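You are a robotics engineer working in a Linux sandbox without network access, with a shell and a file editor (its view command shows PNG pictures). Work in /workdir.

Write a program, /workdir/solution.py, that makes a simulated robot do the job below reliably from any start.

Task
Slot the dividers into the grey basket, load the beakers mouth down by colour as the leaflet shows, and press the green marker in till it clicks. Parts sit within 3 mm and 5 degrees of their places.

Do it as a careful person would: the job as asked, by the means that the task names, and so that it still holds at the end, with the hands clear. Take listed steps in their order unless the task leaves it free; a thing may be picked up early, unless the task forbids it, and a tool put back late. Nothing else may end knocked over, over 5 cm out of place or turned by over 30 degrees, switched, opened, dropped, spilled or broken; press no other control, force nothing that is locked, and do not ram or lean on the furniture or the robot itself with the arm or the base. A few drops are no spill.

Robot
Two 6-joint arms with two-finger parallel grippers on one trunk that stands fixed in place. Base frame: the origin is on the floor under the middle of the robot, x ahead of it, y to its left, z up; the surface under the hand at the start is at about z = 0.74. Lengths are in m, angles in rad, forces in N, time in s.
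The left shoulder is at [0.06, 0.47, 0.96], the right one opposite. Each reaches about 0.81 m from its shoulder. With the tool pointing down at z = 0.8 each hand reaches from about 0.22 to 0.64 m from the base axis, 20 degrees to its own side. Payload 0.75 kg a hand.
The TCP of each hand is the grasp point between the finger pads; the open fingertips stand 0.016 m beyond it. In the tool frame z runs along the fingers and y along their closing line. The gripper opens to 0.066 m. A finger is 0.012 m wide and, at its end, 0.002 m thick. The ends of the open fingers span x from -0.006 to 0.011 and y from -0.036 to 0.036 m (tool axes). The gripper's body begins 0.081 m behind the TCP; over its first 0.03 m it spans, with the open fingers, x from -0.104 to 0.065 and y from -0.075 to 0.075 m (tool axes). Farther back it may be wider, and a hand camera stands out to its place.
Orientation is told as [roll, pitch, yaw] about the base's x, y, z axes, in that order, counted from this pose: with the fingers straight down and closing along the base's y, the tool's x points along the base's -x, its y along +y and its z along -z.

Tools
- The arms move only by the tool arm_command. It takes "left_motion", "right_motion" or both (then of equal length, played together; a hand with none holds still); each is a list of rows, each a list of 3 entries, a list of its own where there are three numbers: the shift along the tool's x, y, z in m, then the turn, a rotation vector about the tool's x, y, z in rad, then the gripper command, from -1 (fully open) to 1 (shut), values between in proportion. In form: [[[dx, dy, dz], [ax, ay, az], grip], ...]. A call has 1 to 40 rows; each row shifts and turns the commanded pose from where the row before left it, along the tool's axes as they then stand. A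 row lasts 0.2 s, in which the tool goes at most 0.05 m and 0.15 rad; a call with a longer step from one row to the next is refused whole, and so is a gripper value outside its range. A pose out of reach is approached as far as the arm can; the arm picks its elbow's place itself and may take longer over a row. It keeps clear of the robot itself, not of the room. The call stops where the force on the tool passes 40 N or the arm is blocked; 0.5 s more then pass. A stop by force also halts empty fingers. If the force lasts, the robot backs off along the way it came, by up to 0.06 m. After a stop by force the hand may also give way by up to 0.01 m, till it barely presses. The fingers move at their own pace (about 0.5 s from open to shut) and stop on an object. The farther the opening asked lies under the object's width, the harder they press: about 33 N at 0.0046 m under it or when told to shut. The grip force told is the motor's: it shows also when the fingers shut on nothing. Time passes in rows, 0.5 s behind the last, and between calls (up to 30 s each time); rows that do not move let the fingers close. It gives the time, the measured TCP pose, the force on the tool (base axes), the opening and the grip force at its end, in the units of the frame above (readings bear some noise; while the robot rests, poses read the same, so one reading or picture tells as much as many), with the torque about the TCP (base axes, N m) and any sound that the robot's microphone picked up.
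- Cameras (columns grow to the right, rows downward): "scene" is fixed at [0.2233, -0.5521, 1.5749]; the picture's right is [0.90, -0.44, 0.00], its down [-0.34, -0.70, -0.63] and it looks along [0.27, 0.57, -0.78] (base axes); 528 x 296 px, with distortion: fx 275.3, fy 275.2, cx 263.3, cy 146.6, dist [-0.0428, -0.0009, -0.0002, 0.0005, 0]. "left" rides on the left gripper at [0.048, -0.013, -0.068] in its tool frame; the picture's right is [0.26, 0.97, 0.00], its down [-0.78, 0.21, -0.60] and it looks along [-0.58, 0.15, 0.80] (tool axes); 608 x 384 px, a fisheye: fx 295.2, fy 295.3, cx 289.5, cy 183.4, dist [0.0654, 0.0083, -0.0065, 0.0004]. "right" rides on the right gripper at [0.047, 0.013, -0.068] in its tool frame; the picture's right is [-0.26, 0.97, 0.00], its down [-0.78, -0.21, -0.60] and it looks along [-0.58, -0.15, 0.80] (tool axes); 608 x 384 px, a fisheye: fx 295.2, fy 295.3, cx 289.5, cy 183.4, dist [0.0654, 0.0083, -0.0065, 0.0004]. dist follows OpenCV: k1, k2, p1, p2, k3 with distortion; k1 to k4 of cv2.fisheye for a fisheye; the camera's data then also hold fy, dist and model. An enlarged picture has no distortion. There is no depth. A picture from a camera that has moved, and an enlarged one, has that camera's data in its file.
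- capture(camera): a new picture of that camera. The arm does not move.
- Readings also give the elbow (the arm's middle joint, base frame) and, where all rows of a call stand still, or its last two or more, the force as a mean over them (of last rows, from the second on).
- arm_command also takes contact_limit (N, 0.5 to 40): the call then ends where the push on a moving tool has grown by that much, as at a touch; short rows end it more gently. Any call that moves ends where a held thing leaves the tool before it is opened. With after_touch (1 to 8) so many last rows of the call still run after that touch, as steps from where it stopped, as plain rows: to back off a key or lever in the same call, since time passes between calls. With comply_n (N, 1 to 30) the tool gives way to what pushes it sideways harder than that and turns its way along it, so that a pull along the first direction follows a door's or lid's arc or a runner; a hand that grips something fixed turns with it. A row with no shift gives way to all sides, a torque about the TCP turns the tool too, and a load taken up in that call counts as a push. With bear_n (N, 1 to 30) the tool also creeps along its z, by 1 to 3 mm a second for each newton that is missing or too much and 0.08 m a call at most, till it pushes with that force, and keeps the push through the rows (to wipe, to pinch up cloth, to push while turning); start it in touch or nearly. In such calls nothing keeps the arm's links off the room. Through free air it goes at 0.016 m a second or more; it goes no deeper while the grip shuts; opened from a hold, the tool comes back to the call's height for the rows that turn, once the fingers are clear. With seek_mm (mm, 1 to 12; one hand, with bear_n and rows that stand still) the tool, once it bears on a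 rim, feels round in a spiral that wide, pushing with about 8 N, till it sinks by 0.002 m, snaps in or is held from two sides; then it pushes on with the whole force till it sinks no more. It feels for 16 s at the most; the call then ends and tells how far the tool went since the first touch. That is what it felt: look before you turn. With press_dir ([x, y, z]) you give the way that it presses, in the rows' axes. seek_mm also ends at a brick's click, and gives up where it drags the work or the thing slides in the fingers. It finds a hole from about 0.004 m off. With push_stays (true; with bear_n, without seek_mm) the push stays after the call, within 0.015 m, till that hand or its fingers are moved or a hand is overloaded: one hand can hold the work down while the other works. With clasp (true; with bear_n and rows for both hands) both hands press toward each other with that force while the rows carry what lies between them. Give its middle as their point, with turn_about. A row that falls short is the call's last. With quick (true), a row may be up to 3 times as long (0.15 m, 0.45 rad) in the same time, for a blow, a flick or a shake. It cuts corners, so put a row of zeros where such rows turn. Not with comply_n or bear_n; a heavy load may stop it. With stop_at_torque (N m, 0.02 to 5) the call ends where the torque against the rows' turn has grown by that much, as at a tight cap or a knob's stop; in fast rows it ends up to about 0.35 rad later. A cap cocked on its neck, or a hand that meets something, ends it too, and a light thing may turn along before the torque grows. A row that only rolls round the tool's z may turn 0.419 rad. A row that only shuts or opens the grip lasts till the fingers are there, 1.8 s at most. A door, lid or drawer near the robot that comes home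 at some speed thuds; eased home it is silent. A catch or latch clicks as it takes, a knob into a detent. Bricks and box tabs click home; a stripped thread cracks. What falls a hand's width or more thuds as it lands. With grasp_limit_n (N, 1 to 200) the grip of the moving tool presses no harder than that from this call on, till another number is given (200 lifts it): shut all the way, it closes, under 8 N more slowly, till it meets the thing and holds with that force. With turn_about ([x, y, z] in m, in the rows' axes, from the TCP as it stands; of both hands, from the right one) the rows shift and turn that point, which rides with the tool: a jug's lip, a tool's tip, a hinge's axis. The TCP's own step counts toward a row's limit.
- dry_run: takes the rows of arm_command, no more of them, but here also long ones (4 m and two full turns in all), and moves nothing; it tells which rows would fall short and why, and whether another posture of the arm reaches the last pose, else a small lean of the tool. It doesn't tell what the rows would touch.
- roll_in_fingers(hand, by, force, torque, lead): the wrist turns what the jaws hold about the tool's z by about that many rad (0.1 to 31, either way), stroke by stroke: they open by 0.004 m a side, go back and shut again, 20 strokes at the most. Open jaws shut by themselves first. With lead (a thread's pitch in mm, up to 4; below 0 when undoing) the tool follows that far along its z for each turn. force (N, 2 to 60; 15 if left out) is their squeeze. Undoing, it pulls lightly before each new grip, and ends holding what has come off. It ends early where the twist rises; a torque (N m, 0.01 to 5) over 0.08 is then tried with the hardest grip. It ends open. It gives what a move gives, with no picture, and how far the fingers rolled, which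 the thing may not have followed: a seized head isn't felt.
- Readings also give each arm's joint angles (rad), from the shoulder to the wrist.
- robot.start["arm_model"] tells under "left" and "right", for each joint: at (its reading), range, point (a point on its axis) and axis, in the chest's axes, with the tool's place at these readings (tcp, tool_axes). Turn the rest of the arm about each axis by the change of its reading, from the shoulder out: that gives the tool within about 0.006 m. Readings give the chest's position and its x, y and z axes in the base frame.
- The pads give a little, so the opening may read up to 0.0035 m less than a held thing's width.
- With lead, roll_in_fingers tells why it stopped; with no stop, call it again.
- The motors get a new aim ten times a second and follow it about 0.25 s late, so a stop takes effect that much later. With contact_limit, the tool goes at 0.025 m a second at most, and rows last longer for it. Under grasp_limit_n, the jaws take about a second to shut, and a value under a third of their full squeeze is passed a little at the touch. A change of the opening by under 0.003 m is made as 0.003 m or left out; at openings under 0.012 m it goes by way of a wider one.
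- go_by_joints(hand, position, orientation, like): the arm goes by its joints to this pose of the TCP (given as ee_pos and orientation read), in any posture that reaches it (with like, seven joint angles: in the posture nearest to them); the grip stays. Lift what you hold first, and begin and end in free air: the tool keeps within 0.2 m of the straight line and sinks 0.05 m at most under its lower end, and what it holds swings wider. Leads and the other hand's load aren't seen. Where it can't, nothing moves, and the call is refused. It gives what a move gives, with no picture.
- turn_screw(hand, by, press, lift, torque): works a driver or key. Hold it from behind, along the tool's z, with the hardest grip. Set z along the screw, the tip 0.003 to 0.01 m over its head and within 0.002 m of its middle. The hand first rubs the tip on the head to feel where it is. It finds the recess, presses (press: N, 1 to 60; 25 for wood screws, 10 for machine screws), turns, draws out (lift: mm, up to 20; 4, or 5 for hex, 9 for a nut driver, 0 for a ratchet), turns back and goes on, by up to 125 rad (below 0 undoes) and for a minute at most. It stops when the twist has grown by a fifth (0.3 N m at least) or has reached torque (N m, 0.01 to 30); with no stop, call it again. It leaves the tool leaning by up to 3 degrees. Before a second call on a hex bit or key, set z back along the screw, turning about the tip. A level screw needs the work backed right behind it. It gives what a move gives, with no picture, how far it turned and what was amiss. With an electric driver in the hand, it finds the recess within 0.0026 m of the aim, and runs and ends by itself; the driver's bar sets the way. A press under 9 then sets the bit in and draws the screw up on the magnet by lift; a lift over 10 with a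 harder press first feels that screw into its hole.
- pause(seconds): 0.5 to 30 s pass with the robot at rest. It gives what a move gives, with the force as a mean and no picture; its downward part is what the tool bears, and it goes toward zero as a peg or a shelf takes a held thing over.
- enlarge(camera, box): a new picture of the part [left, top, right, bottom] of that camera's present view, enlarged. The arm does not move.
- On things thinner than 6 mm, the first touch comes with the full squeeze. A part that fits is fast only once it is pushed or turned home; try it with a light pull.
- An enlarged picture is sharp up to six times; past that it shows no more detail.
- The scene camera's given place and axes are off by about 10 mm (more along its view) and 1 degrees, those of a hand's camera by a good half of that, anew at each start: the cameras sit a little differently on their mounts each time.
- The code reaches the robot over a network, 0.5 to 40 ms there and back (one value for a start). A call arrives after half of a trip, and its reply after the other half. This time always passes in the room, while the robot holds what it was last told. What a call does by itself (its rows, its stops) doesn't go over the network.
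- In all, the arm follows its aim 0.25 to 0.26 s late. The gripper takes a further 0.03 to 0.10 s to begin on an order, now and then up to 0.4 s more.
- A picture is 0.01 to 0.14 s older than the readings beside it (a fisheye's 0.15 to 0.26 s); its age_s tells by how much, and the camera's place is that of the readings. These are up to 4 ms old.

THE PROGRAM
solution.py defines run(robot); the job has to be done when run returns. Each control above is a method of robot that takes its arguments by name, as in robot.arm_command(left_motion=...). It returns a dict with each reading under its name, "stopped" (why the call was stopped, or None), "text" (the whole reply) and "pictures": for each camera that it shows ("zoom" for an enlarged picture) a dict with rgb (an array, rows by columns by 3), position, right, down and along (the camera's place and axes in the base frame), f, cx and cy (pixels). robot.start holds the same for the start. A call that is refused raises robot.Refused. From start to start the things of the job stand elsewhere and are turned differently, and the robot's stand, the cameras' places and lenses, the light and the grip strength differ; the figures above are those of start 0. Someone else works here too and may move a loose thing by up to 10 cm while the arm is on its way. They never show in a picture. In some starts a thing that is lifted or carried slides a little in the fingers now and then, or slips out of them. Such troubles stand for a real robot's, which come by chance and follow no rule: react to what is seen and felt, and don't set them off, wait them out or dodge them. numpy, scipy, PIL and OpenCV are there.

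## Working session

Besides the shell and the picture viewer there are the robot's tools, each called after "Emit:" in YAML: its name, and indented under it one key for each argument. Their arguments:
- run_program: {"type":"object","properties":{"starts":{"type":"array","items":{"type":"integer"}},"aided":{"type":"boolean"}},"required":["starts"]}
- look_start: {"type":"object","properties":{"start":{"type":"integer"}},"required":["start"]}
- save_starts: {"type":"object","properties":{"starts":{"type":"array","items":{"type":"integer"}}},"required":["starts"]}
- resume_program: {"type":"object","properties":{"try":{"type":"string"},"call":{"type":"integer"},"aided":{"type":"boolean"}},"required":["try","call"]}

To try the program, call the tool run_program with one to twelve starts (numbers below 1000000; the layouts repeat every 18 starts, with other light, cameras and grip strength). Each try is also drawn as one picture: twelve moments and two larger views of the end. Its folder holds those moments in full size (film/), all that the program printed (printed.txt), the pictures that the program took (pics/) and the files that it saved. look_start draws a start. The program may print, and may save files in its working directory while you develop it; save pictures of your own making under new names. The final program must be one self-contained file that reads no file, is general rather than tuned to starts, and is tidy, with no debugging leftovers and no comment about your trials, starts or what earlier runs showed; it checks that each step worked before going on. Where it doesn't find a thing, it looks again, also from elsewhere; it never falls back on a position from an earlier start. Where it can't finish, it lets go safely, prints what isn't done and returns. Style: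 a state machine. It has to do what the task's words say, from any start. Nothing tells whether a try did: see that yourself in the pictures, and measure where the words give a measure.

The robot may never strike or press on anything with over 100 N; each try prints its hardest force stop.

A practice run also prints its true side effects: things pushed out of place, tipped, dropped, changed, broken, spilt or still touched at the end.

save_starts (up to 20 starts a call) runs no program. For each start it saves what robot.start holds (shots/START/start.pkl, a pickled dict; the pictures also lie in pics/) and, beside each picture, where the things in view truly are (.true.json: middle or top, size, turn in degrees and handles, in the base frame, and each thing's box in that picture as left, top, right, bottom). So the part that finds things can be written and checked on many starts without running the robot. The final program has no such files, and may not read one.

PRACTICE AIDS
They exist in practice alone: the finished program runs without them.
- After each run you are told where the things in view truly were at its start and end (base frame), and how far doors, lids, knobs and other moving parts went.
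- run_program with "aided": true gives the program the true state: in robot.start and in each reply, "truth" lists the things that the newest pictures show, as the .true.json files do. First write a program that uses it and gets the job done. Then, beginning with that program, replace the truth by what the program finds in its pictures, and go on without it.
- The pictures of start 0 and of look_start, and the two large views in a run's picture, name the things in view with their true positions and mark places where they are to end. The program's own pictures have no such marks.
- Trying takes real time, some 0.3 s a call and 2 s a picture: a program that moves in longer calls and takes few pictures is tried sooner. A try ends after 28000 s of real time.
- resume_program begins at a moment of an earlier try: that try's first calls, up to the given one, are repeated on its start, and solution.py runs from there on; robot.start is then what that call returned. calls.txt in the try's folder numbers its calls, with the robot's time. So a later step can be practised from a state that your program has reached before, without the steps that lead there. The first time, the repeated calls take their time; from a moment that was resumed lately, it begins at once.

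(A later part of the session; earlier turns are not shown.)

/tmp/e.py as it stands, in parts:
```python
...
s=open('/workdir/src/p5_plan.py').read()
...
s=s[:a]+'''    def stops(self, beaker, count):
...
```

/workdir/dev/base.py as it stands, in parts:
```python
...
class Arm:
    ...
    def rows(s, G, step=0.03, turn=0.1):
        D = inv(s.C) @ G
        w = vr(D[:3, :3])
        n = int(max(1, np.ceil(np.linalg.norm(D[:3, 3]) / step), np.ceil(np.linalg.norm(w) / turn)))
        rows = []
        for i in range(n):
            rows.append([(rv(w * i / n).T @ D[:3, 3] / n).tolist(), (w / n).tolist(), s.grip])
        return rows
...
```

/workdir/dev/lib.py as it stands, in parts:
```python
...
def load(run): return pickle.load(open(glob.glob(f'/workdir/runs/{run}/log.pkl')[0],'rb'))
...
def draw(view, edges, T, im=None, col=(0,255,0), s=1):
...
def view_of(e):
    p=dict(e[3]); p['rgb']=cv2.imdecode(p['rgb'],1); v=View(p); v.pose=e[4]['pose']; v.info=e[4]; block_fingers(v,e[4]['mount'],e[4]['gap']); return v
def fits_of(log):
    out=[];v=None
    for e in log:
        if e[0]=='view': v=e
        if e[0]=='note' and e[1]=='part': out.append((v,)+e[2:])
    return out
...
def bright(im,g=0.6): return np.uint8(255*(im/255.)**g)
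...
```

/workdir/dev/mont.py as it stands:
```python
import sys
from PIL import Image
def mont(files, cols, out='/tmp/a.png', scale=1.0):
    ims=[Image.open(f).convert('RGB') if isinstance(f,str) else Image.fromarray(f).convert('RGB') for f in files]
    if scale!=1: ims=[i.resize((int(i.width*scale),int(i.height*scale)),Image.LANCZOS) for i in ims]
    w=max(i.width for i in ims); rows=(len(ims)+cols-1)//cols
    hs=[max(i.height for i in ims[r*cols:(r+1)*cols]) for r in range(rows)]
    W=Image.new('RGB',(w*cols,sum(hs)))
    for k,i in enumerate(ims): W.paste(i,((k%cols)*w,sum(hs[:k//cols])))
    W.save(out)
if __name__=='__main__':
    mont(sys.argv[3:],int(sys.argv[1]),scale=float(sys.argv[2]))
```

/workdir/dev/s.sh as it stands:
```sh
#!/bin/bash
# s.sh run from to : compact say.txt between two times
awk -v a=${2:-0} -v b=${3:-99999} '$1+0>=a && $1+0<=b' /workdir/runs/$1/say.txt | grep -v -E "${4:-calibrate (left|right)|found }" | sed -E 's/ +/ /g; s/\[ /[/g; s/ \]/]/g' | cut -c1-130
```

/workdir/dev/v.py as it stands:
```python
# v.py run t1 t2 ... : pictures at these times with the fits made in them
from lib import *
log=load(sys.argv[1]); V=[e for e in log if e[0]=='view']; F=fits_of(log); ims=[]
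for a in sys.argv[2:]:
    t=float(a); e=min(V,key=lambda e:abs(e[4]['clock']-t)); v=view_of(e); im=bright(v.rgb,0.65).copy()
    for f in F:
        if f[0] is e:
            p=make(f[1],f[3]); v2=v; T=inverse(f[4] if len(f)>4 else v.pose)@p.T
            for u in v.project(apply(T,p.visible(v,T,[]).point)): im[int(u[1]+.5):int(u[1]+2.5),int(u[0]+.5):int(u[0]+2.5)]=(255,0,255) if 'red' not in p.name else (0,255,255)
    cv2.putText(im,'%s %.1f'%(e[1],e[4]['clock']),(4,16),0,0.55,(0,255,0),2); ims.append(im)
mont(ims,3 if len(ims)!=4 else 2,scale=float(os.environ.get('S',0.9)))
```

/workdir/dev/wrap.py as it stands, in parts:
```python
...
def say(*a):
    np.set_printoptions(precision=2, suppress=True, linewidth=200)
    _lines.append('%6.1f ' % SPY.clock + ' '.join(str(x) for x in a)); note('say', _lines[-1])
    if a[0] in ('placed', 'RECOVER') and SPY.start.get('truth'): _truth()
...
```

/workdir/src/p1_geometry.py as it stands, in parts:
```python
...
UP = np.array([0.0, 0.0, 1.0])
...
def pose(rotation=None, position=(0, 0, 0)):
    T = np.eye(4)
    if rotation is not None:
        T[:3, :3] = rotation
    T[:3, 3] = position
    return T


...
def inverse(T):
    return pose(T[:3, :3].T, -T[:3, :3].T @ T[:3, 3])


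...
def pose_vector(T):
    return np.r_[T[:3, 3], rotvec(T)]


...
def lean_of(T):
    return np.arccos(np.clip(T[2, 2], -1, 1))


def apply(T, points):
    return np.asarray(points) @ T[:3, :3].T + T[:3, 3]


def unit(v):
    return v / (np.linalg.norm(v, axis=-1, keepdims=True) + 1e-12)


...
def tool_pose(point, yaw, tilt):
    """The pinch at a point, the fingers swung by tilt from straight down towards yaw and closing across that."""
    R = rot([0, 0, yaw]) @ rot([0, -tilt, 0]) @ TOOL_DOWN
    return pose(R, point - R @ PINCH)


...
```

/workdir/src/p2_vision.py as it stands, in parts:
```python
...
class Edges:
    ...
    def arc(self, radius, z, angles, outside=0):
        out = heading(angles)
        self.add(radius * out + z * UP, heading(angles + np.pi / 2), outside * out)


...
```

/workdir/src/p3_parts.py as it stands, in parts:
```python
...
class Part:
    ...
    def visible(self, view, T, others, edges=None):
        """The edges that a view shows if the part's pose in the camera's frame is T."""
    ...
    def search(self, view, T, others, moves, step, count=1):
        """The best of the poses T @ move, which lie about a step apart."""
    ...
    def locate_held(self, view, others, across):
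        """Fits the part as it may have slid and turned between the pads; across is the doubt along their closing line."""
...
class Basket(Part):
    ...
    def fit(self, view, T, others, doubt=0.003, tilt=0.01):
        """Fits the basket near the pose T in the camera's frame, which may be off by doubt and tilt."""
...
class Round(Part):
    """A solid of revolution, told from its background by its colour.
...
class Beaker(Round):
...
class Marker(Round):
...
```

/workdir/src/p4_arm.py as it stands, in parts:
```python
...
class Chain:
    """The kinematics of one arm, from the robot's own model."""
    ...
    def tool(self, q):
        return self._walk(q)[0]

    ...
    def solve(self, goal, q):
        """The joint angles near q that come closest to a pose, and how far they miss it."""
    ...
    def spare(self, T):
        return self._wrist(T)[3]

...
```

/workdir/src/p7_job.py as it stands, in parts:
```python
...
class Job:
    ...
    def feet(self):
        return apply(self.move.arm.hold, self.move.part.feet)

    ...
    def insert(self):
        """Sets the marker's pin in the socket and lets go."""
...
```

View /tmp/a.png

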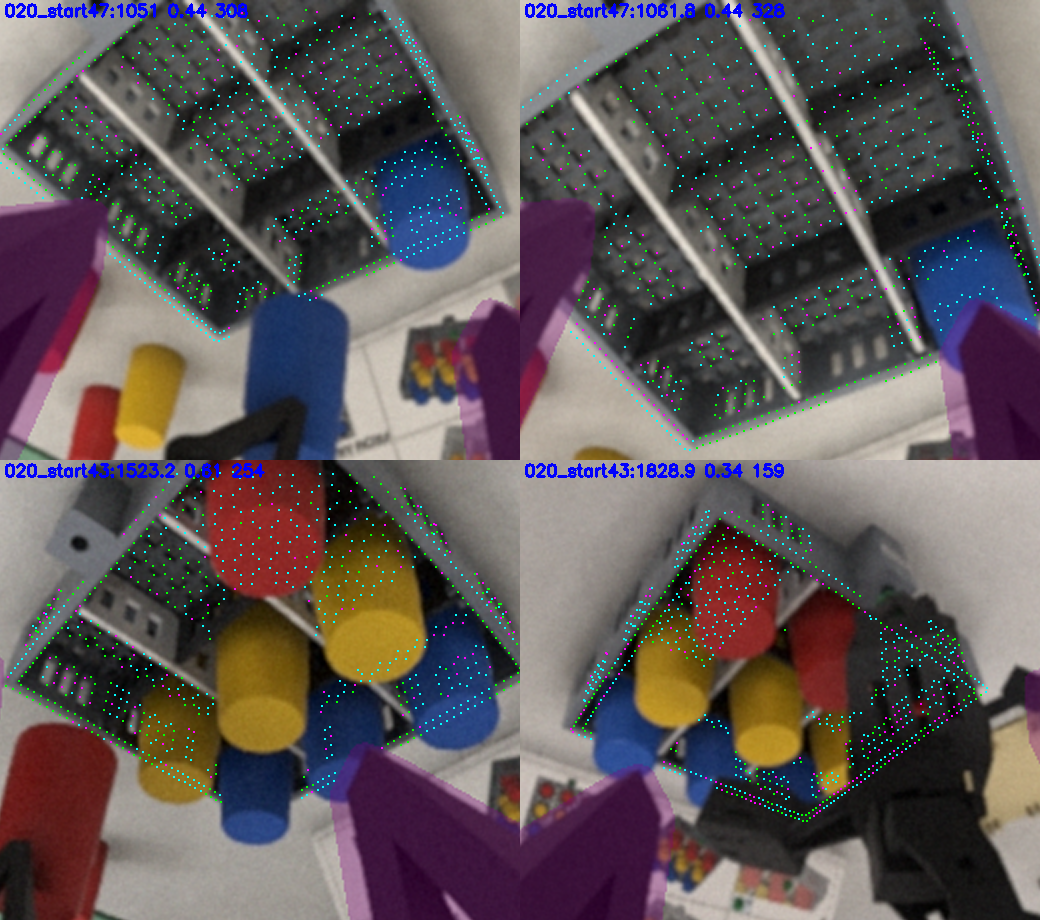

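```bash
cd /workdir && dev/s.sh 020_start45 335 515 'settle|sight|basket (left|right)' | cut -c1-200; echo; dev/s.sh 020_start46 345 625 'settle|sight|basket (left|right)' | cut -c1-200
```

```text
 336.0 in [0.42 -0.46 -32.44 -0.55 -2.03 3.31]
 337.0 held right 0.61 280 [-0.21 0.58 0.7 9.38 3.21 0.5]
 337.0 feet [-110.2 0.85 33.72 108.79 0.12 32.58]
 343.7 down [-0.09 0.2 1.03 0.85 0.5 2.57]
 344.7 held right 0.57 247 [0.81 -0.26 1.66 3.01 -3.14 0.09]
 344.7 feet [-108.81 0.08 1.29 110.19 -0.49 1.37]
 347.2 CHECK
 350.7 seated 0.65 317 [109.23 -1.3 0.43 -109.76 -1.43 -0.11]
 350.7 placed black divider [0. 0.] True
 350.7 CHOOSE
 350.7 move left white divider from [705.25 377.93 746.57] to [530.71 62.41 746.] final tilt 0.30
 350.7 PICK
 367.5 stand 0.82 53 [-0.57 2.23 0.08 0.41 0.15 -0.31]
 375.4 gap 3.0 [-0.94 0.13 -2.57 2.95 9.61 1.8]
 376.9 SLOT
 392.7 held right 0.74 245 [0.27 -0.04 0.69 -1.37 -0.85 0.28]
 392.7 feet [-101.84 1.57 112.77 102.16 0.5 112.8]
 401.0 held right 0.60 216 [0.08 -0.51 -0.39 -3.5 -7.45 0.48]
 401.0 feet [-101.21 1.04 52.78 102.77 1.26 55.07]
 408.8 in [-0.25 -0.07 -31.05 -1.35 1.29 -2.31]
 409.8 held right 0.63 228 [0. -0.02 0.23 0.14 -6.23 1.53]
 409.8 feet [-101.83 0.02 30.76 102.17 0.49 31.78]
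 416.6 down [-0.51 -0.04 -0.03 -2.81 4.69 3.35]
 417.6 held right 0.61 175 [-7.83 -0.27 0.54 -9.49 -8.06 -0.15]
 417.6 feet [-109.33 0.88 -0.44 94.66 0.18 1.97]
 421.6 held right 0.57 206 [8.68 -0.04 0.66 -3.46 5.49 -0.53]
 421.6 feet [-101.08 -0.12 62.05 102.92 -0.68 63.88]
 426.2 held right 0.63 225 [-0.89 -0.09 -2.78 -1.29 15.6 0.29]
 426.2 feet [-103.72 0.88 50.49 100.25 1.09 47.08]
 437.7 in [-0.49 0.1 -31.81 -1.14 1.18 -0.66]
 438.7 held right 0.73 256 [0.02 -0.16 0.98 -9.02 -14.64 0.86]
 438.7 feet [-101.33 0.42 31.41 102.65 0.55 34.18]
 445.3 down [0.46 -1.53 1.35 -7.69 4.46 5.72]
 446.3 held right 0.64 189 [8.54 -0.67 1.67 -12.91 -0.02 0.04]
 446.3 feet [-94.48 0.17 0.62 109.51 -1. 2.11]
 450.5 held right 0.63 223 [-7.55 0.54 -0.99 1.45 -0.26 0.6]
 450.5 feet [-100.71 -0.06 61.88 103.26 -0.7 65.39]
 455.3 held right 0.62 222 [-0.99 -0. -1.8 1.95 16.25 0.26]
 455.3 feet [-103.82 0.29 53.22 100.14 0. 49.1]
 466.8 in [-0.79 0.33 -33.31 4.4 4.43 1.27]
 467.8 held right 0.59 219 [-0.04 -0.08 0.75 -3.29 -6.54 1.66]
 467.8 feet [-101.42 0.89 32.91 102.56 0.63 35.21]
 474.4 down [1.04 -3.62 1.11 -13.87 -0.68 3.51]
 475.5 held right 0.61 157 [-0.3 -0.61 2.1 -11.83 -10.75 -0.25]
 475.5 feet [-105.4 -0.42 1.39 98.6 -1.13 2.08]
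 479.6 held right 0.57 203 [2.83 0.43 -0.85 0.39 0.05 -0.02]
 479.6 feet [-99.69 -0.01 63.57 104.29 -0.14 66.45]
 485.2 held right 0.59 207 [-2.89 -0.22 -1.55 1.56 5.03 0.22]
 485.2 feet [-104.63 1.02 53.21 99.37 0.74 52.41]
 497.0 in [-0.19 0.67 -31.55 1.7 -0.35 -0.49]
 498.0 held right 0.77 275 [0.5 0.03 1.12 -2.85 -3.47 1.28]
 498.0 feet [-100.69 0.09 32.14 103.3 0.19 33.19]
 506.5 down [0.49 -1.56 0.93 -6.99 4.7 4.43]
 507.5 held right 0.60 176 [-0.75 -0.27 0.65 -5.28 -14.08 -0.05]
 507.5 feet [-103.21 0.07 -0.28 100.78 -0.85 1.95]
 511.7 held right 0.61 210 [2.03 0.42 0.4 -2.43 0.84 -0.55]
 511.7 feet [-100.68 0.11 63.43 103.29 -0.97 66.66]
 511.7 TROUBLE the divider does not go into its grooves
 511.7 RECOVER

 347.1 down [-0.7 0.24 -0.55 3.43 4.14 -0.58]
 348.1 held right 0.63 337 [-0.09 0.01 0.19 -0.15 -0.15 0.44]
 348.1 feet [-109.68 0.62 0.1 109.32 0.75 0.18]
 350.6 CHECK
 354.4 seated 0.66 408 [-109.93 0.17 0.41 109.07 0.09 0.68]
 354.4 placed black divider [0. 0.] True
 354.4 CHOOSE
 354.4 move left white divider from [573.51 339.54 746.] to [525.77 38.28 746.] final tilt 0.30
 354.4 PICK
 371.7 stand 0.86 91 [0.13 1.48 1.72 3.62 -2.52 4.03]
 376.3 gap 3.0 [0.3 -0.09 1.2 3.06 -1.7 2.71]
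 377.8 SLOT
 393.5 held right 0.92 467 [0.8 0.16 2.08 -2.73 -0.88 -0.15]
 393.5 feet [-101.91 1.67 104.48 102.03 2.93 109.25]
 400.0 held right 0.94 492 [-0.4 -0.18 0.68 -2.24 0.05 -0.37]
 400.0 feet [-101.39 -0.2 53.82 102.61 -0.66 54.83]
 400.0 TROUBLE the white divider cannot be put down as it is held
 400.0 RECOVER
 413.5 CHOOSE
 413.5 SLOT
 432.4 held right 0.83 441 [0.02 0.26 -0.68 -2.07 -0.36 -0.64]
 432.4 feet [-103.43 -0.49 101.16 100.51 -0.13 106.23]
 432.4 TROUBLE the white divider cannot be put down as it is held
 432.4 RECOVER
 445.3 CHOOSE
 445.3 SLOT
 463.6 held right 0.78 237 [0.19 0.28 -0.09 -0.07 -0.01 -1.04]
 463.6 feet [-101.73 -0.93 107.33 102.27 -0.43 107.88]
 471.2 held right 0.77 235 [-0.36 -0.23 0.36 -4.56 -0.72 -0.07]
 471.2 feet [-102.11 -0.96 53.68 101.89 -1.2 53.69]
 480.0 in [-0.99 -0.01 -33.53 1.75 4.23 2.03]
 481.0 held right 0.89 288 [-1.27 0.15 -0.58 1.87 0.42 0.81]
 481.0 feet [-102.29 0.15 32.58 101.71 -0.26 33.33]
 488.7 down [0.3 0.42 -0.62 4.02 -7.61 -3.66]
 489.7 held right 0.72 238 [0.23 -0.4 1.13 -10.26 -8.81 0.24]
 489.7 feet [-103.06 -0.77 1.12 100.93 -0.02 1.23]
 492.2 CHECK
 495.8 seated 0.77 287 [-102.54 -0.81 0.92 101.46 -0.64 0.97]
 495.8 placed white divider [0. 0.] True
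 495.8 CHOOSE
 495.8 move left white divider from [489.3 400.58 746.] to [526.24 37.82 746.] final tilt 0.30
 495.8 PICK
 510.8 stand 0.69 67 [2.21 2.17 0.09 -0.14 -0.12 3.17]
 516.8 gap 3.0 [1.11 -0.81 0.91 1.95 -6.59 -1.98]
 518.4 SLOT
 534.4 held right 0.94 528 [0.94 0.63 1.68 -3.94 -2.04 -1.02]
 534.4 feet [-100.65 3.27 107.62 103.25 4.26 114.07]
 534.4 TROUBLE the white divider cannot be put down as it is held
 534.4 RECOVER
 548.0 CHOOSE
 548.0 SLOT
 567.0 held right 0.93 486 [-0.1 0.32 0.41 -2.71 1.72 1.51]
 567.0 feet [-101.93 -2.26 98.42 102.01 -1.36 103.12]
 567.0 TROUBLE the white divider cannot be put down as it is held
 567.0 RECOVER
 581.4 CHOOSE
 581.4 SLOT
 600.2 held right 0.89 480 [0.16 0.36 -0.11 -1.89 1.79 1.41]
 600.2 feet [-104.86 0.47 100.08 99.08 1.44 104.76]
 609.3 held right 0.95 171 [-0.35 -0.09 0.9 -3.47 -3.46 0.]
 609.3 feet [-102.21 -0.18 54.13 101.79 -0.47 55.16]
 609.3 TROUBLE the white divider cannot be put down as it is held
 609.3 RECOVER
 623.6 CHOOSE
 623.6 FINISH
```

```bash
cd /workdir && cat > dev/slides.py <<'E'
import re,sys,glob
for pat in sys.argv[1:]:
  for d in sorted(glob.glob(f'/workdir/runs/{pat}_start*')):
    try: L=open(d+'/say.txt').read().split('\n')
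    except: continue
    part=None; out=[]; contact=False; t0=0; held=0
    for l in L:
        w=l.split()
        if len(w)<2: continue
        try: t=float(w[0])
        except: continue
        if w[1]=='move': part=w[3][0]+w[4][0]; 
        if w[1]=='gap': t0=t; contact=False
        if w[1] in('in','down'): contact=True
        if w[1] in ('CHECK','PRESS'): held+=t-t0
        if w[1]=='held' and not contact and float(w[3])>0.5:
            v=[float(x) for x in re.search(r'\[(.*)\]',l).group(1).split()]
            if abs(v[0])>3.5 or abs(v[2])>3.5 or abs(v[4])>40: out.append(f'{part}@{t:.0f}+{t-t0:.0f}({v[0]:.0f},{v[2]:.0f},{v[4]*0.0573:.0f}d)')
        if 'has left' in l and 'TROUBLE' in l: out.append(f'SLIP {part}@{t:.0f}+{t-t0:.0f}')
    print(d.split('/')[-1],'held %.0f'%held,' '.join(out))
E
python3 dev/slides.py 01[0-9] 020 | cut -c1-330
```

```text
010_start3 held 0 
011_start12 held 0 
012_start0 held 0 
012_start10 held 0 
012_start15 held 0 
012_start17 held 0 
012_start4 held 0 
012_start9 held 0 
013_start0 held 0 
014_start0 held 736 bd@417+11(8,2,-0d) bd@534+11(6,3,-0d) bd@539+16(-1,-4,1d) bd@615+11(9,4,-0d) bd@621+16(-1,-6,2d) bd@772+11(8,4,-0d) bd@778+17(-2,-4,0d) bd@835+11(1,4,-1d) bd@893+11(4,3,0d) bd@900+17(-1,-4,-0d) bd@951+10(7,0,1d) bd@1018+11(14,-0,0d) bd@1081+19(-2,-3,3d) bd@1131+11(-5,2,-0d) bd@1219+11(13,-1,0d) bd@1282+11(2,5
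015_start0 held 0 
016_start0 held 260 bd@271+15(2,-4,0d) wd@502+23(9,1,1d) SLIP bb@809+247
017_start0 held 639 wd@407+25(-0,-5,-0d)
017_start1 held 523 yb@1070+14(0,-4,0d)
018_start0 held 1624 SLIP bb@665+3 gm@1775+230(-0,0,2d)
018_start1 held 593 bd@243+16(0,-5,1d)
018_start2 held 1160 
018_start3 held 631 bb@796+14(-1,4,-0d)
018_start5 held 963 bd@296+18(0,-6,0d) wd@373+21(0,4,-0d) yb@885+12(1,-8,-4d) rb@1241+15(1,4,-1d) bb@1392+9(-0,0,-2d) bb@1691+10(-1,-17,2d) gm@2202+14(1,-0,3d)
018_start9 held 227 
019_start11 held 30 
019_start2 held 49 
019_start3 held 33 
019_start6 held 32 
020_start36 held 615 gm@1336+20(0,-0,3d)
020_start37 held 1032 
020_start38 held 745 bb@754+14(0,-4,1d) gm@1460+26(0,-4,-0d)
020_start39 held 596 
020_start40 held 417 bb@553+12(-4,-1,-1d) bb@639+98(0,-6,-2d) bb@673+132(1,-4,-4d)
020_start41 held 611 
020_start42 held 558 SLIP rb@1025+2 rb@1111+13(-0,-6,-0d)
020_start43 held 1260 gm@2063+255(1,-0,4d)
020_start44 held 645 SLIP yb@898+3 yb@1112+13(0,-5,0d) gm@1367+19(0,-0,4d)
020_start45 held 121 
020_start46 held 212 
020_start47 held 624 wd@512+100(-1,-6,1d) wd@670+258(-2,-5,3d) bb@868+8(-1,-15,-0d) SLIP bb@1749+712
```

```bash
cd /workdir && dev/s.sh 020_start40 515 840 'settle|basket (left|right)|sight .*True' | cut -c1-170 | head -70; cd dev; S=0.7 python3 v.py 020_start40 553.5 639 673
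```

```text
 516.9 seated 0.93 464 [-102.85 -0.62 0.42 101.15 -0.63 0.35]
 516.9 placed white divider [0. 0.] True
 516.9 CHOOSE
 516.9 move left blue beaker from [384.6 -52.82 740.] to [573.1 45.74 746.] final tilt 0.40
 516.9 PICK
 533.3 sight blue beaker 0.07 4 [1. 0.78] [9.06 7.79 0. 0. 0. -0.] False
 533.3 sight red beaker 0.00 0 [0.88 1.] [-0.6 -0.14 0. 0. 0. -0.] False
 541.0 gap 45.900000000000006 [0.47 0.93 -0.56 -1.04 4.21 3.69]
 542.6 SET
 553.4 held left 0.59 45 [-4.19 -2.18 -0.82 1.5 -13.95 2.16]
 553.4 TROUBLE the blue beaker is not to be made out in the hand
 553.4 RECOVER
 568.2 hunt basket ['0.62 467', '0.56 564', '0.45 293', '0.32 342', '0.61 420', '0.56 561', '0.30 227', '0.26 289', '0.39 311', '0
 573.6 hunt basket ['0.76 504', '0.67 562', '0.33 216', '0.39 324', '0.72 434', '0.51 443', '0.23 175', '0.25 269', '0.19 147', '0
 573.6 CHOOSE
 573.6 SET
 593.4 TROUBLE the basket is not where it was
 593.4 RECOVER
 609.1 hunt basket ['0.64 489', '0.49 494', '0.43 304', '0.34 362', '0.62 419', '0.57 571', '0.26 199', '0.31 267', '0.41 331', '0
 614.5 hunt basket ['0.76 500', '0.52 496', '0.35 222', '0.39 362', '0.73 452', '0.54 451', '0.25 181', '0.22 241', '0.25 155', '0
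 614.5 CHOOSE
 614.5 SET
 632.4 held left 0.73 57 [-2.85 -1.23 -1.56 7.11 -26.28 0.97]
 632.4 sight yellow beaker 0.00 0 [0.88 1.] [0. -0. 0. 0. 0. -0.] False
 632.4 sight blue beaker 0.00 0 [0. 0.] [-0. -0. 0. 0. 0. -0.] False
 639.3 held left 0.96 80 [0.49 0.76 -5.51 -0.8 -36.92 -0.59]
 645.9 [left_ left hand out of reach, approached as far as the arm can: row 1 (row 1: joint 2 at its end (1 is at the shoulder); s
 645.9 TROUBLE a pose is out of the left arm's reach
 645.9 RECOVER
 658.0 sight red beaker 0.00 0 [1. 1.] [-0. 0. 0. 0. 0. 0.] False
 658.0 CHOOSE
 658.0 SET
 673.3 held left 0.78 75 [1.04 0.07 -3.91 -3.93 -66.45 -3.8]
 673.3 sight red beaker 0.00 0 [0. 0.] [-0. 0. 0. 0. 0. 0.] False
 677.7 held left 0.86 82 [-0. 0.04 -0.02 0.22 -1.26 -3.92]
 691.3 down [0.44 -1.09 0.75 -5.39 0.12 1.08]
 692.2 CHECK
 701.9 sight blue beaker 0.10 4 [1. 1.] [2.26 2.39 0. 0. 0. -0.] False
 701.9 placed blue beaker [1.27 0.] True
 701.9 CHOOSE
 701.9 move right blue beaker from [487.45 -140.43 740.] to [360. -71.55 740.] tilt 0.00
 701.9 PICK
 713.8 sight blue beaker 0.00 0 [0.88 1.] [-0. 0. 0. 0. 0. 0.] False
 725.8 gap 46.800000000000004 [-0.06 -1.2 -2.06 1.32 0.93 -1.99]
 727.4 SET
 733.4 held right 0.93 110 [-1.03 0.39 0.54 2.98 0.07 -0.]
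 733.4 sight blue beaker 0.00 0 [0. 0.] [0. 0. 0. 0. 0. 0.] False
 733.4 sight blue beaker 0.00 0 [0. 0.] [-0. 0. 0. 0. 0. 0.] False
 733.4 sight blue beaker 0.00 0 [0. 0.] [0. 0. 0. 0. 0. 0.] False
 733.4 sight blue beaker 0.00 0 [0. 0.] [-0. 0. 0. 0. 0. 0.] False
 737.7 held right 0.96 115 [0.05 -0.01 -0.05 -0.35 0.71 -0.]
 746.0 down [-0.01 0.38 -0.18 2.19 -0.05 1.57]
 747.1 CHECK
 753.4 placed blue beaker None False
 753.4 CHOOSE
 753.4 move left blue beaker from [360.77 -71.65 740.] to [565.94 50.81 746.] final tilt 0.40
 753.4 PICK
 773.8 gap 46.1 [0.5 -0.55 1.21 -6.11 -5.04 -0.69]
 775.4 SET
 786.4 held left 0.88 81 [-0.91 -0.35 0.55 7.75 -15.97 0.61]
 786.4 sight yellow beaker 0.38 3 [0. 0.] [-1.59 12.37 0. 0. 0. -0.] False
 794.4 held left 0.92 86 [0.72 0.06 0.01 -1.45 11.8 -0.6]
 805.3 down [0.37 -0.29 -0.99 -1.33 -1.53 3.12]
 806.2 CHECK
 817.4 placed blue beaker [1.15 0.] True
 817.4 CHOOSE
 817.4 move right blue beaker from [698.65 -145.73 740.] to [417.26 72.53 746.] final tilt 0.65
 817.4 PICK
 830.5 found blue beaker [758.76 -138.04 740.]
 831.8 sight blue beaker 0.02 2 [1. 0.92] [-0.33 0.69 0. 0. 0. -0.] False
```

View /tmp/a.png

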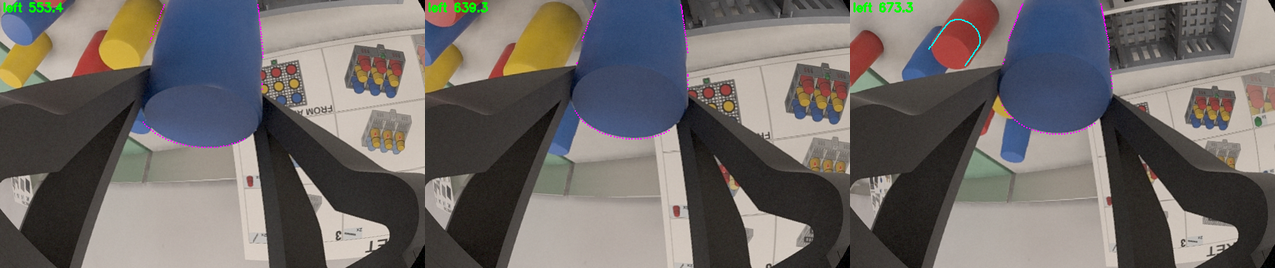

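```bash
cd /workdir/dev && cat > moved.py <<'E'
from lib import *
for pat in sys.argv[1:]:
  for d in sorted(glob.glob(f'/workdir/runs/{pat}_start*')):
    run=d.split('/')[-1]
    try: log=load(run)
    except: continue
    seen={}; out=[]; t=0; lastmove=''; 
    for e in log:
        tr=e[5] if e[0]=='view' else e[2] if e[0]=='note' and e[1]=='truth' else None
        if e[0]=='view': t=e[4]['clock']
        if e[0]=='note' and e[1]=='say':
            if ' move ' in e[2]: lastmove=' '.join(e[2].split()[2:5])
            if ' gone ' in e[2] and 'beaker' in e[2]: out.append('[%s]'%e[2].strip())
        for x in tr or []:
            n=x['name']
            if any(k in n for k in('beaker','divider','marker')) and not any(k in n for k in ('stand','block','basket','holder','leaflet')): continue
            c=np.array(x['centre'])
            if n in seen and np.linalg.norm(c-seen[n])>0.02 and 'basket' not in lastmove: out.append('%s@%.0f %s->%s (%s)'%(n,t,seen[n][:2],c[:2],lastmove))
            seen[n]=c
    print(run,' '.join(out)[:400])
print(list(seen))
E
python3 moved.py 014 016 017 018 019 020
```

```text
014_start0 
016_start0 [541.1 gone blue beaker [ 609.45 -335.16  740.  ]]
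017_start0 
017_start1 [188.1 gone blue beaker [ 535.48 -298.7   740.  ]] [188.1 gone red beaker [ 626.44 -296.28  740.  ]] [188.1 gone yellow beaker [ 565.65 -395.3   740.  ]] [345.0 gone blue beaker [ 723.63 -348.73  740.  ]] [513.2 gone red beaker [ 627.54 -271.69  740.  ]] [966.5 gone yellow beaker [ 416.83 -286.03  740.  ]] [1201.3 gone red beaker [260. -20. 740.]] [1429.1 gone red beaker [260.  20. 740.]]
018_start0 
018_start1 
018_start2 
018_start3 
018_start5 
018_start9 
019_start11 
019_start2 
019_start3 
019_start6 
020_start36 
020_start37 
020_start38 
020_start39 
020_start40 
020_start41 
020_start42 
020_start43 
020_start44 [663.2 gone blue beaker [ 534.01 -395.31  740.  ]]
020_start45 
020_start46 
020_start47 
['grey beaker basket', 'black filter handle', 'marker block', 'divider stand', 'leaflet', 'steel baffle']
```

```bash
cd /workdir && for r in 37 43; do grep -A2 -E ' down \[' runs/020_start$r/say.txt | grep feet | head -22 | cut -c1-80 | paste - - ; echo; done; grep -h -E 'seated' runs/020_start*/say.txt | awk '{gsub(/[\[\]]/," "); printf "%s(%.1f %.1f) ", $3, $7, $10}'; echo; for r in 36 38; do grep -B6 'TROUBLE a pose' runs/020_start$r/say.txt | cut -c1-250; done
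```

```text
0.56(1.2 0.9) 0.72(1.2 0.8) 0.93(0.4 0.5) 0.87(1.1 0.5) 0.76(1.4 0.7) 0.71(0.1 0.3) 0.80(1.2 1.6) 0.91(0.8 0.6) 0.66(1.0 1.3) 0.52(0.9 1.0) 0.93(0.9 1.5) 0.97(0.8 1.0) 0.79(0.6 0.9) 0.92(0.1 -0.2) 0.90(0.4 0.4) 0.95(0.8 0.8) 0.69(1.2 1.5) 0.54(1.6 1.5) 0.92(1.7 2.1) 0.94(0.5 0.9) 0.93(0.4 0.3) 0.83(-1.3 -1.2) 0.66(0.3 0.4) 0.74(0.8 1.2) 0.89(0.5 0.8) 0.89(0.8 1.2) 0.57(0.7 1.1) 0.87(1.6 1.4) 0.90(0.5 0.9) 0.48(1.0 1.2) 0.64(0.6 0.7) 0.89(1.3 1.1) 0.77(1.4 1.2) 0.68(0.4 0.1) 0.78(-0.0 -0.6) 0.75(1.5 1.1) 0.92(0.7 0.5) 0.76(-2.4 -2.0) 0.65(0.4 -0.1) 0.54(1.0 0.7) 0.66(0.4 0.7) 0.77(0.9 1.0) 0.70(0.1 0.2) 0.71(0.8 1.1) 0.81(1.8 0.8) 0.91(0.3 0.5) 
 321.4   basket right 0.95 671 [ 1.84  0.55  0.78  1.92  6.41 10.78]
 321.4   held right 0.78 199 [ -2.33  -0.14   1.02  13.63 -75.82   0.57]
 321.4   feet [-108.41   -0.05   25.24  109.95    0.26   42.01]
 324.7   basket right 0.97 650 [2.19 0.58 1.06 3.68 5.21 9.06]
 324.7   held right 0.76 301 [ 0.17  0.26 -0.51  2.15 -5.51 -0.63]
 324.7   feet [-106.94    0.17   56.93  111.27   -0.01   75.5 ]
 324.7 TROUBLE a pose is out of the left arm's reach
 244.3   basket right 0.91 587 [-0.83  1.16  0.63  5.73 -0.1   3.01]
 244.3   held right 0.72 417 [   0.57    0.56   -0.06    9.85 -132.87    1.42]
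 244.3   feet [-100.22   -2.56   15.8   116.68   -2.26   46.03]
 247.7   basket right 0.95 827 [-1.43  0.85  0.3   4.03  1.37  3.89]
 247.7   held right 0.77 419 [ -0.37   0.71  -0.24   5.85 -12.06  -0.76]
 247.7   feet [-100.83   -1.12   47.84  115.84   -0.46   79.64]
 247.7 TROUBLE a pose is out of the left arm's reach
```

```bash
cd /workdir && for d in runs/019_* runs/020_*; do awk '/INSERT/{f=1} /INSPECT|FINISH/{f=0} f&&/ in \[| socket |push|snap/{gsub(/[\[\]]/," "); if($2=="in") printf "in(%s %s %s) ",$3,$4,$5; else if ($2=="socket") printf "S%s:%s ",$3,$7; else if($2=="push") printf "p%s ",$3; else printf "SNAP "}' $d/say.txt | cut -c1-200 | sed "s|^|$d |"; echo; done | grep -v '^$'; python3 - <<'E'
import json,glob
out=[]
for s in range(18):
    T={}
    for f in glob.glob(f'/workdir/shots/{s}/**/*.true.json',recursive=True):
        d=json.load(open(f)); d=d if isinstance(d,list) else d.get('things',d)
        for t in d: T[t['name']]=t
    b=T['grey beaker basket']; out.append('%d:(%.2f,%.2f,%d)'%(s,*b.get('centre',b.get('middle'))[:2],b.get('yaw',b.get('turn'))))
print(' '.join(out))
E
```

```text
runs/019_start11 in(-1.14 2.11 -4.94) S1.00:4.15 p6 SNAP p12 S1.00:-0.55 
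runs/019_start2 in(-1.14 2.67 -10.09) in(0.01 0.6 -5.77) S1.00:5.68 SNAP p6 S1.00:-0.21 
runs/019_start3 in(-1.7 1.26 -5.81) S0.99:5.03 p6 p12 p17 p22 p27 SNAP p32 S1.00:-0.06 
runs/019_start6 in(-2.52 0.73 -5.49) S0.96:4.68 p6 SNAP p12 S0.93:0.07 
runs/020_start36 in(-0.81 2.21 -6.15) S0.90:5.42 p6 p12 p17 p22 SNAP p27 S0.84:0.74 
runs/020_start37 in(-1.36 1.17 -4.22) S0.97:4.28 p6 p12 p17 p22 p27 p32 S1.00:1.56 SNAP p6 S1.00:0.72 
runs/020_start38 in(0.07 0.01 -5.78) S0.35:1.54 S0.37:5.13 S0.54:5.94 
runs/020_start39 in(-1.62 1.66 -5.11) S1.00:4.78 p6 p12 p17 p22 p27 SNAP p32 S0.98:0.9 
runs/020_start41 in(-0.96 0.1 -5.99) S0.95:5.29 p6 SNAP p12 S0.91:0.35 
runs/020_start42 in(-0.69 -0.28 -5.82) S0.83:5.15 p6 SNAP p12 S0.89:0.06 
runs/020_start43 in(-1.33 1.76 -8.27) S0.07:1.81 S0.00:0. S0.00:-0. 
runs/020_start44 in(0.09 0.46 -5.49) S0.82:4.97 p6 p12 p17 SNAP p22 S0.75:-0.51 
0:(0.46,0.06,-72) 1:(0.48,0.02,82) 2:(0.46,0.07,-12) 3:(0.48,0.01,54) 4:(0.51,0.14,172) 5:(0.50,0.05,-171) 6:(0.51,0.16,-156) 7:(0.52,0.05,-110) 8:(0.43,0.04,-98) 9:(0.53,0.04,161) 10:(0.54,0.05,-74) 11:(0.51,-0.01,-100) 12:(0.41,0.06,-90) 13:(0.52,0.22,-91) 14:(0.50,-0.03,-76) 15:(0.53,0.06,22) 16:(0.47,0.03,-88) 17:(0.39,0.02,-3)
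```

```bash
cd /workdir/dev && cp -r ../src /tmp/src_020 && cat > t_mk.py <<'E'
# marker in hand: old vs new model, against the nominal hold (first prior of the carry)
from lib import *
old=Round.edges
def new(self,eye):
    edges=old(self,eye)
    bearing, spread = np.arctan2(eye[1], eye[0]), np.hypot(eye[0], eye[1]) + 1e-9
    corners = np.vstack([[0, 0], self.profile, [0, self.height]])
    normals = unit(np.diff(corners, axis=0))[:, ::-1] * [1, -1]
    bias = (normals * ([0, eye[2]] - corners[:-1])).sum(1)
    angles = (np.arange(96) + 0.5) * np.pi / 48
    facing = np.outer(normals[:, 0] * spread, np.cos(angles)) + bias[:, None] > 0.15*np.linalg.norm(eye)
    for k, (radius, z) in enumerate(self.profile):
        edges.arc(radius, z, bearing + angles[facing[k] & facing[k + 1]])
    return edges
ims=[]
for d in sorted(glob.glob('/workdir/runs/019_*')+glob.glob('/workdir/runs/020_*')):
    run=d.split('/')[-1]; log=load(run); H=None; row=[]
    for e,name,before,T,P in [f for f in fits_of(log) if 'marker' in f[1] and 'insert' in f[0][2] and f[0][4]['gap']<0.022][:3]:
        v=view_of(e)
        if H is None: H=inverse(P)@before
        for model in (old,new):
            Marker.edges=model; m=Marker(v.pose@H); T,fit=m.locate_held(v,[],0.0006)
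            c=pose_vector(inverse(H)@fit.T); pin=apply(inverse(H)@fit.T,m.feet[0])-m.feet[0]
            row.append('%.2f(%.1f %.1f %.1f %.0f)'%(fit.match,*pin*1e3,np.degrees(c[4])))
        row[-1]+=' |'
        if len(ims)<8 and run[-2:] in('38','43','36','44') and len(row)<5:
            im=draw(v,m.visible(v,fit.T,[]),fit.T,bright(v.rgb,0.7),(255,0,255)); ims.append(im[154:454,154:454].copy())
    if row: print(run,'%.0f'%np.degrees(np.arccos(unit(inverse(H)[:3,3]-m.pinch)[2])),' '.join(row))
mont(ims,4)
E
python3 t_mk.py
```

```text
019_start11 33 1.00(1.2 0.2 0.9 -1) 0.70(1.0 0.2 0.9 -0) | 1.00(1.1 0.3 0.9 -0) 0.75(1.0 0.2 0.9 -0) |
019_start2 45 0.99(-0.1 -0.0 1.3 -1) 0.57(-0.9 -0.1 1.4 2) | 1.00(-0.0 -0.0 1.6 -2) 0.60(-0.3 -0.1 1.6 -1) | 0.99(0.5 -0.0 1.9 -4) 0.77(0.4 -0.2 1.9 -3) |
019_start3 47 0.96(-0.9 0.1 1.5 0) 0.65(-0.4 0.2 1.4 -1) | 0.99(-0.4 0.2 1.3 -0) 0.71(-0.4 0.2 1.3 -0) |
019_start6 31 0.99(0.1 0.3 0.5 1) 0.93(0.3 0.4 0.6 -0) | 1.00(0.2 0.3 0.5 1) 0.95(0.3 0.4 0.6 -0) |
020_start36 28 0.99(0.0 0.1 -1.0 1) 0.82(0.2 -0.0 -0.7 0) | 1.00(-0.7 0.3 -1.1 4) 0.82(0.0 0.3 -0.2 0) |
020_start37 14 1.00(0.0 0.4 0.2 -0) 0.86(-0.1 0.5 0.8 0) | 0.81(0.5 0.8 -3.3 -1) 0.88(-0.0 0.5 0.8 -0) |
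020_start38 12 0.99(-0.6 0.1 -0.0 -0) 0.87(-0.7 0.1 0.7 -0) | 0.79(-0.4 0.4 -4.0 -1) 0.96(-0.7 0.1 0.7 0) |
020_start39 47 0.95(0.6 0.2 1.0 -1) 0.71(0.2 0.2 1.1 -0) | 0.99(1.4 0.2 1.1 -3) 0.72(1.3 0.1 1.1 -3) |
020_start41 33 1.00(0.5 0.4 0.3 -1) 0.76(0.1 0.4 0.2 0) | 1.00(-0.1 0.3 0.4 1) 0.82(0.0 0.3 0.5 0) |
020_start42 33 0.99(0.4 0.6 -0.3 0) 0.82(0.3 0.7 -0.3 0) | 0.99(0.1 0.5 0.2 1) 0.85(0.1 0.5 0.2 0) |
020_start43 30 1.00(0.2 0.0 -0.0 0) 0.78(0.3 -0.0 0.0 -0) | 1.00(0.1 0.0 0.0 0) 0.81(0.1 -0.1 0.0 0) | 1.00(-0.1 0.0 -0.1 1) 0.80(0.0 -0.0 0.0 0) |
020_start44 32 1.00(0.7 -0.2 -0.4 0) 0.84(0.7 -0.3 -0.5 0) | 0.93(-0.3 -0.1 -0.6 4) 0.72(0.3 -0.1 0.5 0) |
```

View /tmp/a.png

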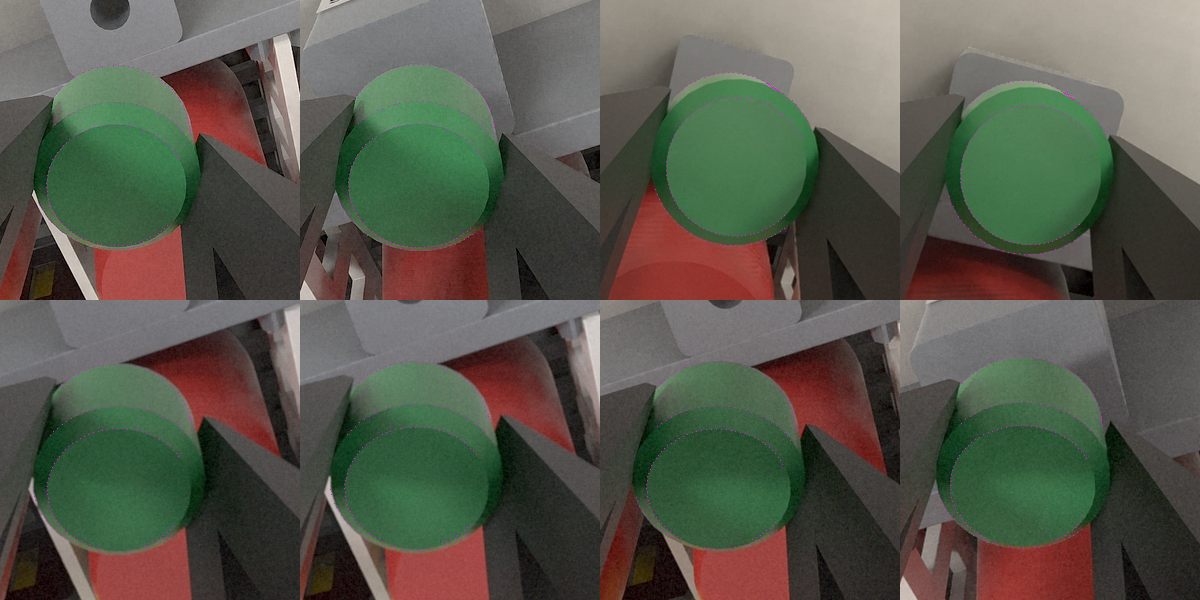

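```bash
cd /workdir/dev && cat > t_bk.py <<'E'
# beaker in hand: old vs new model, against truth
from lib import *
old=Round.edges
def mk(which,w):
  def new(self,eye):
    edges=old(self,eye)
    bearing = np.arctan2(eye[1], eye[0])
    angles = (np.arange(96) + 0.5) * np.pi / 48
    r,z=which
    edges.arc(r, z, bearing + angles[np.cos(angles)>0.55],0); edges.rows[edges.bright.any(1)==0,12]=w
    return edges
  return new
models=[old,mk((0.0221,0.0875),0.5),mk((0.0216,0.088),0.5),mk((0.02265,0.0865),0.5)]
R=[]
for d in sorted(glob.glob('/workdir/runs/020_*')):
    run=d.split('/')[-1]; log=load(run)
    for e,name,before,T,P in [f for f in fits_of(log) if 'beaker' in f[1] and f[0][2].startswith('look/look_down') and 0.03<f[0][4]['gap']<0.05 and np.linalg.norm(f[2][:3,3]-f[0][4]['tool'][:3,3])<0.1 and f[2][2,3]>0.76][::2]:
        tr=[t for t in e[5] if name in t['name']]
        if not tr: continue
        t=min(tr,key=lambda t:np.linalg.norm(t['centre']-apply(T,0.044*UP))); v=view_of(e); row=[]
        for model in models:
            Beaker.edges=model; m=Beaker(name.split()[0],v.pose@inverse(P)@before); T2,fit=m.locate_held(v,[],0.0006)
            err=(apply(T2,0.044*UP)-t['centre'])*1e3; tool=e[4]['tool']; ax=np.cross(tool[:3,1],UP)
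            row.append([fit.match,err@ax,err[2],np.degrees(lean_of(T2))-(180-t['tilt'])])
        R.append(row)
R=np.array(R); print(len(R))
for k in range(len(models)): print(k,'mean',R[:,k].mean(0),'std',R[:,k].std(0),'p95',np.percentile(np.abs(R[:,k]-np.median(R[:,k],0)),95,axis=0),'minmatch',np.sort(R[:,k,0])[:4])
E
time python3 t_bk.py
```

```text
108
0 mean [ 0.93 -1.04  0.52  0.12] std [0.07 2.93 0.59 0.38] p95 [0.16 5.37 1.02 0.8 ] minmatch [0.58 0.73 0.77 0.79]
1 mean [ 0.86 -0.7   0.28  0.41] std [0.09 2.92 0.69 0.91] p95 [0.15 5.26 1.29 1.44] minmatch [0.35 0.71 0.71 0.71]
2 mean [ 0.9  -0.99  0.49  0.09] std [0.08 2.95 0.61 0.34] p95 [0.15 5.43 1.09 0.68] minmatch [0.39 0.73 0.73 0.73]
3 mean [ 0.84 -0.94  0.45  0.27] std [0.08 2.91 0.68 0.85] p95 [0.16 5.49 1.15 1.32] minmatch [0.36 0.64 0.66 0.67]
real	1m49.651s
user	1m49.403s
sys	0m1.006s
```

```bash
cd /workdir/dev && cat > t_bk.py <<'E'
from lib import *
for d in sorted(glob.glob('/workdir/runs/020_*'))[:7]:
    run=d.split('/')[-1]; log=load(run); row=[]
    for e,name,before,T,P in [f for f in fits_of(log) if 'beaker' in f[1] and f[0][2].startswith('look/look_down') and 0.03<f[0][4]['gap']<0.05 and np.linalg.norm(f[2][:3,3]-f[0][4]['tool'][:3,3])<0.1 and f[2][2,3]>0.76][:12]:
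        tr=[t for t in e[5] if name in t['name']]
        if not tr: continue
        T=e[4]['pose']@inverse(P)@T
        t=min(tr,key=lambda t:np.linalg.norm(t['centre']-apply(T,0.044*UP))); err=(apply(T,0.044*UP)-t['centre'])*1e3
        row.append('%s(%.1f %.1f)'%(e[1][0],*err[:2]))
    print(run,' '.join(row))
E
python3 t_bk.py
```

```text
020_start36 r(-0.9 1.6) r(-0.6 1.7) r(-2.1 2.4) r(-2.4 2.8) l(-0.9 3.0) l(-0.9 3.1) l(-0.3 3.3) r(-1.0 1.6) r(-1.1 2.0) l(-0.4 3.2) l(-1.4 2.8) r(-1.0 2.9)
020_start37 r(-4.5 -3.6) r(-4.7 -2.7) r(-4.2 -3.3) r(-4.2 -2.8) r(-3.3 -3.4) r(-3.3 -2.5) r(-3.2 -3.3) r(-3.9 -3.3) l(-4.1 -4.1) l(-3.9 -2.8) r(-3.8 -4.5) r(-4.1 -3.8)
020_start38 r(-5.5 -1.1) r(-6.1 -1.2) l(-5.9 -1.6) l(-5.5 -1.9) r(-5.1 -1.2) r(-6.1 -1.0) l(-5.7 -1.0) l(-6.2 -0.5) l(-6.8 -1.7) l(-9.5 -1.2) l(-6.5 -1.1) l(-6.2 -1.9)
020_start39 r(1.0 -0.8) r(0.7 -1.4) l(2.1 -1.4) l(2.4 -1.6) r(0.7 -0.8) r(0.8 -1.5) r(1.4 -1.2) r(1.5 -2.1) r(0.5 -1.8) r(0.8 -1.7) l(1.7 -2.7) l(2.3 -2.0)
020_start40 l(1.6 -2.0) l(3.6 -2.4) l(4.1 -1.6) l(4.9 -2.2) l(4.7 -2.1) r(5.4 -2.1) r(4.8 -1.3) l(4.7 -2.1) l(4.6 -2.4)
020_start41 r(1.6 1.1) r(2.7 0.5) r(2.6 0.9) r(2.9 0.9) r(2.3 0.9) r(2.9 0.4) l(2.1 1.6) l(1.7 1.4) r(2.5 1.3) r(2.6 1.0) l(2.8 0.9) l(1.7 1.1)
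020_start42 r(1.5 -1.8) r(1.2 -1.7) l(1.2 -2.1) l(1.5 -1.6) l(0.9 -1.5) r(1.2 -1.9) r(1.4 -1.9) r(1.6 -0.7) r(1.6 -1.1) l(1.4 -2.3) l(0.8 -1.3) r(1.0 -1.0)
```

```bash
cd /workdir/dev && cat > /tmp/t.py <<'E'
import sys; sys.path.insert(0,'/workdir/dev')
from lib import *
st=[e for e in load('020_start40') if e[0]=='start'][0][1]
c=Chain(st['arm_model']['right'],np.array(st['chest position'])); print(c.limits.T, c.at)
for d in (0.6,0.65,0.7,0.72,0.73,0.74,0.75,0.76,0.765,0.77):
    out=[]
    for tilt in np.arange(0,26)*0.05:
        T=tool_pose(c.shoulder*[1,1,0]+[d,0,0.812],0,tilt); s=c.spare(T)
        if s>0:
            q,m=c.solve(T,np.array([0,1.0,0.5,0,0.5,0])); out.append('%.2f:%.0f/%.2f/%.2f'%(tilt,s*1e3,q[1],q[4]))
    print(d,out[0] if out else '',out[len(out)//2] if out else '',out[-1] if out else '')
E
python3 /tmp/t.py; grep -h 'calibrate ' ../runs/020_*/say.txt | awk '{print $4}' | sort -n | awk '{a[NR]=$1} END{print a[1],a[2],a[3],a[5],a[10],a[int(NR/2)],NR}'
```

```text
[[-3.05 -1.82  0.03 -3.05 -1.83 -3.05]
 [ 3.05  1.22  3.11  3.05  2.2   3.05]] [0.91 0.31 1.31 0.   1.54 0.91]
0.6 0.05:8/1.08/1.43 0.65:124/0.67/0.29 1.25:148/0.75/-0.72
0.65 0.25:0/1.17/1.30 0.75:87/0.79/0.25 1.25:104/0.84/-0.58
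0.7 0.55:7/1.11/0.86 0.90:53/0.92/0.15 1.25:59/0.96/-0.42
0.72 0.65:3/1.15/0.76 0.95:37/0.99/0.14 1.25:40/1.02/-0.35
0.73 0.70:0/1.17/0.71 1.00:30/1.02/0.09 1.25:31/1.05/-0.32
0.74 0.80:3/1.15/0.54 1.05:22/1.06/0.05 1.25:22/1.08/-0.28
0.75 0.90:3/1.15/0.39 1.10:14/1.10/0.01 1.25:12/1.12/-0.23
0.76 1.00:1/1.17/0.25 1.15:5/1.15/-0.03 1.25:3/1.16/-0.19
0.765 1.15:0/1.17/0.00 1.15:0/1.17/0.00 1.15:0/1.17/0.00
0.77   
0.67 0.69 0.70 0.72 0.74 0.87 156
```

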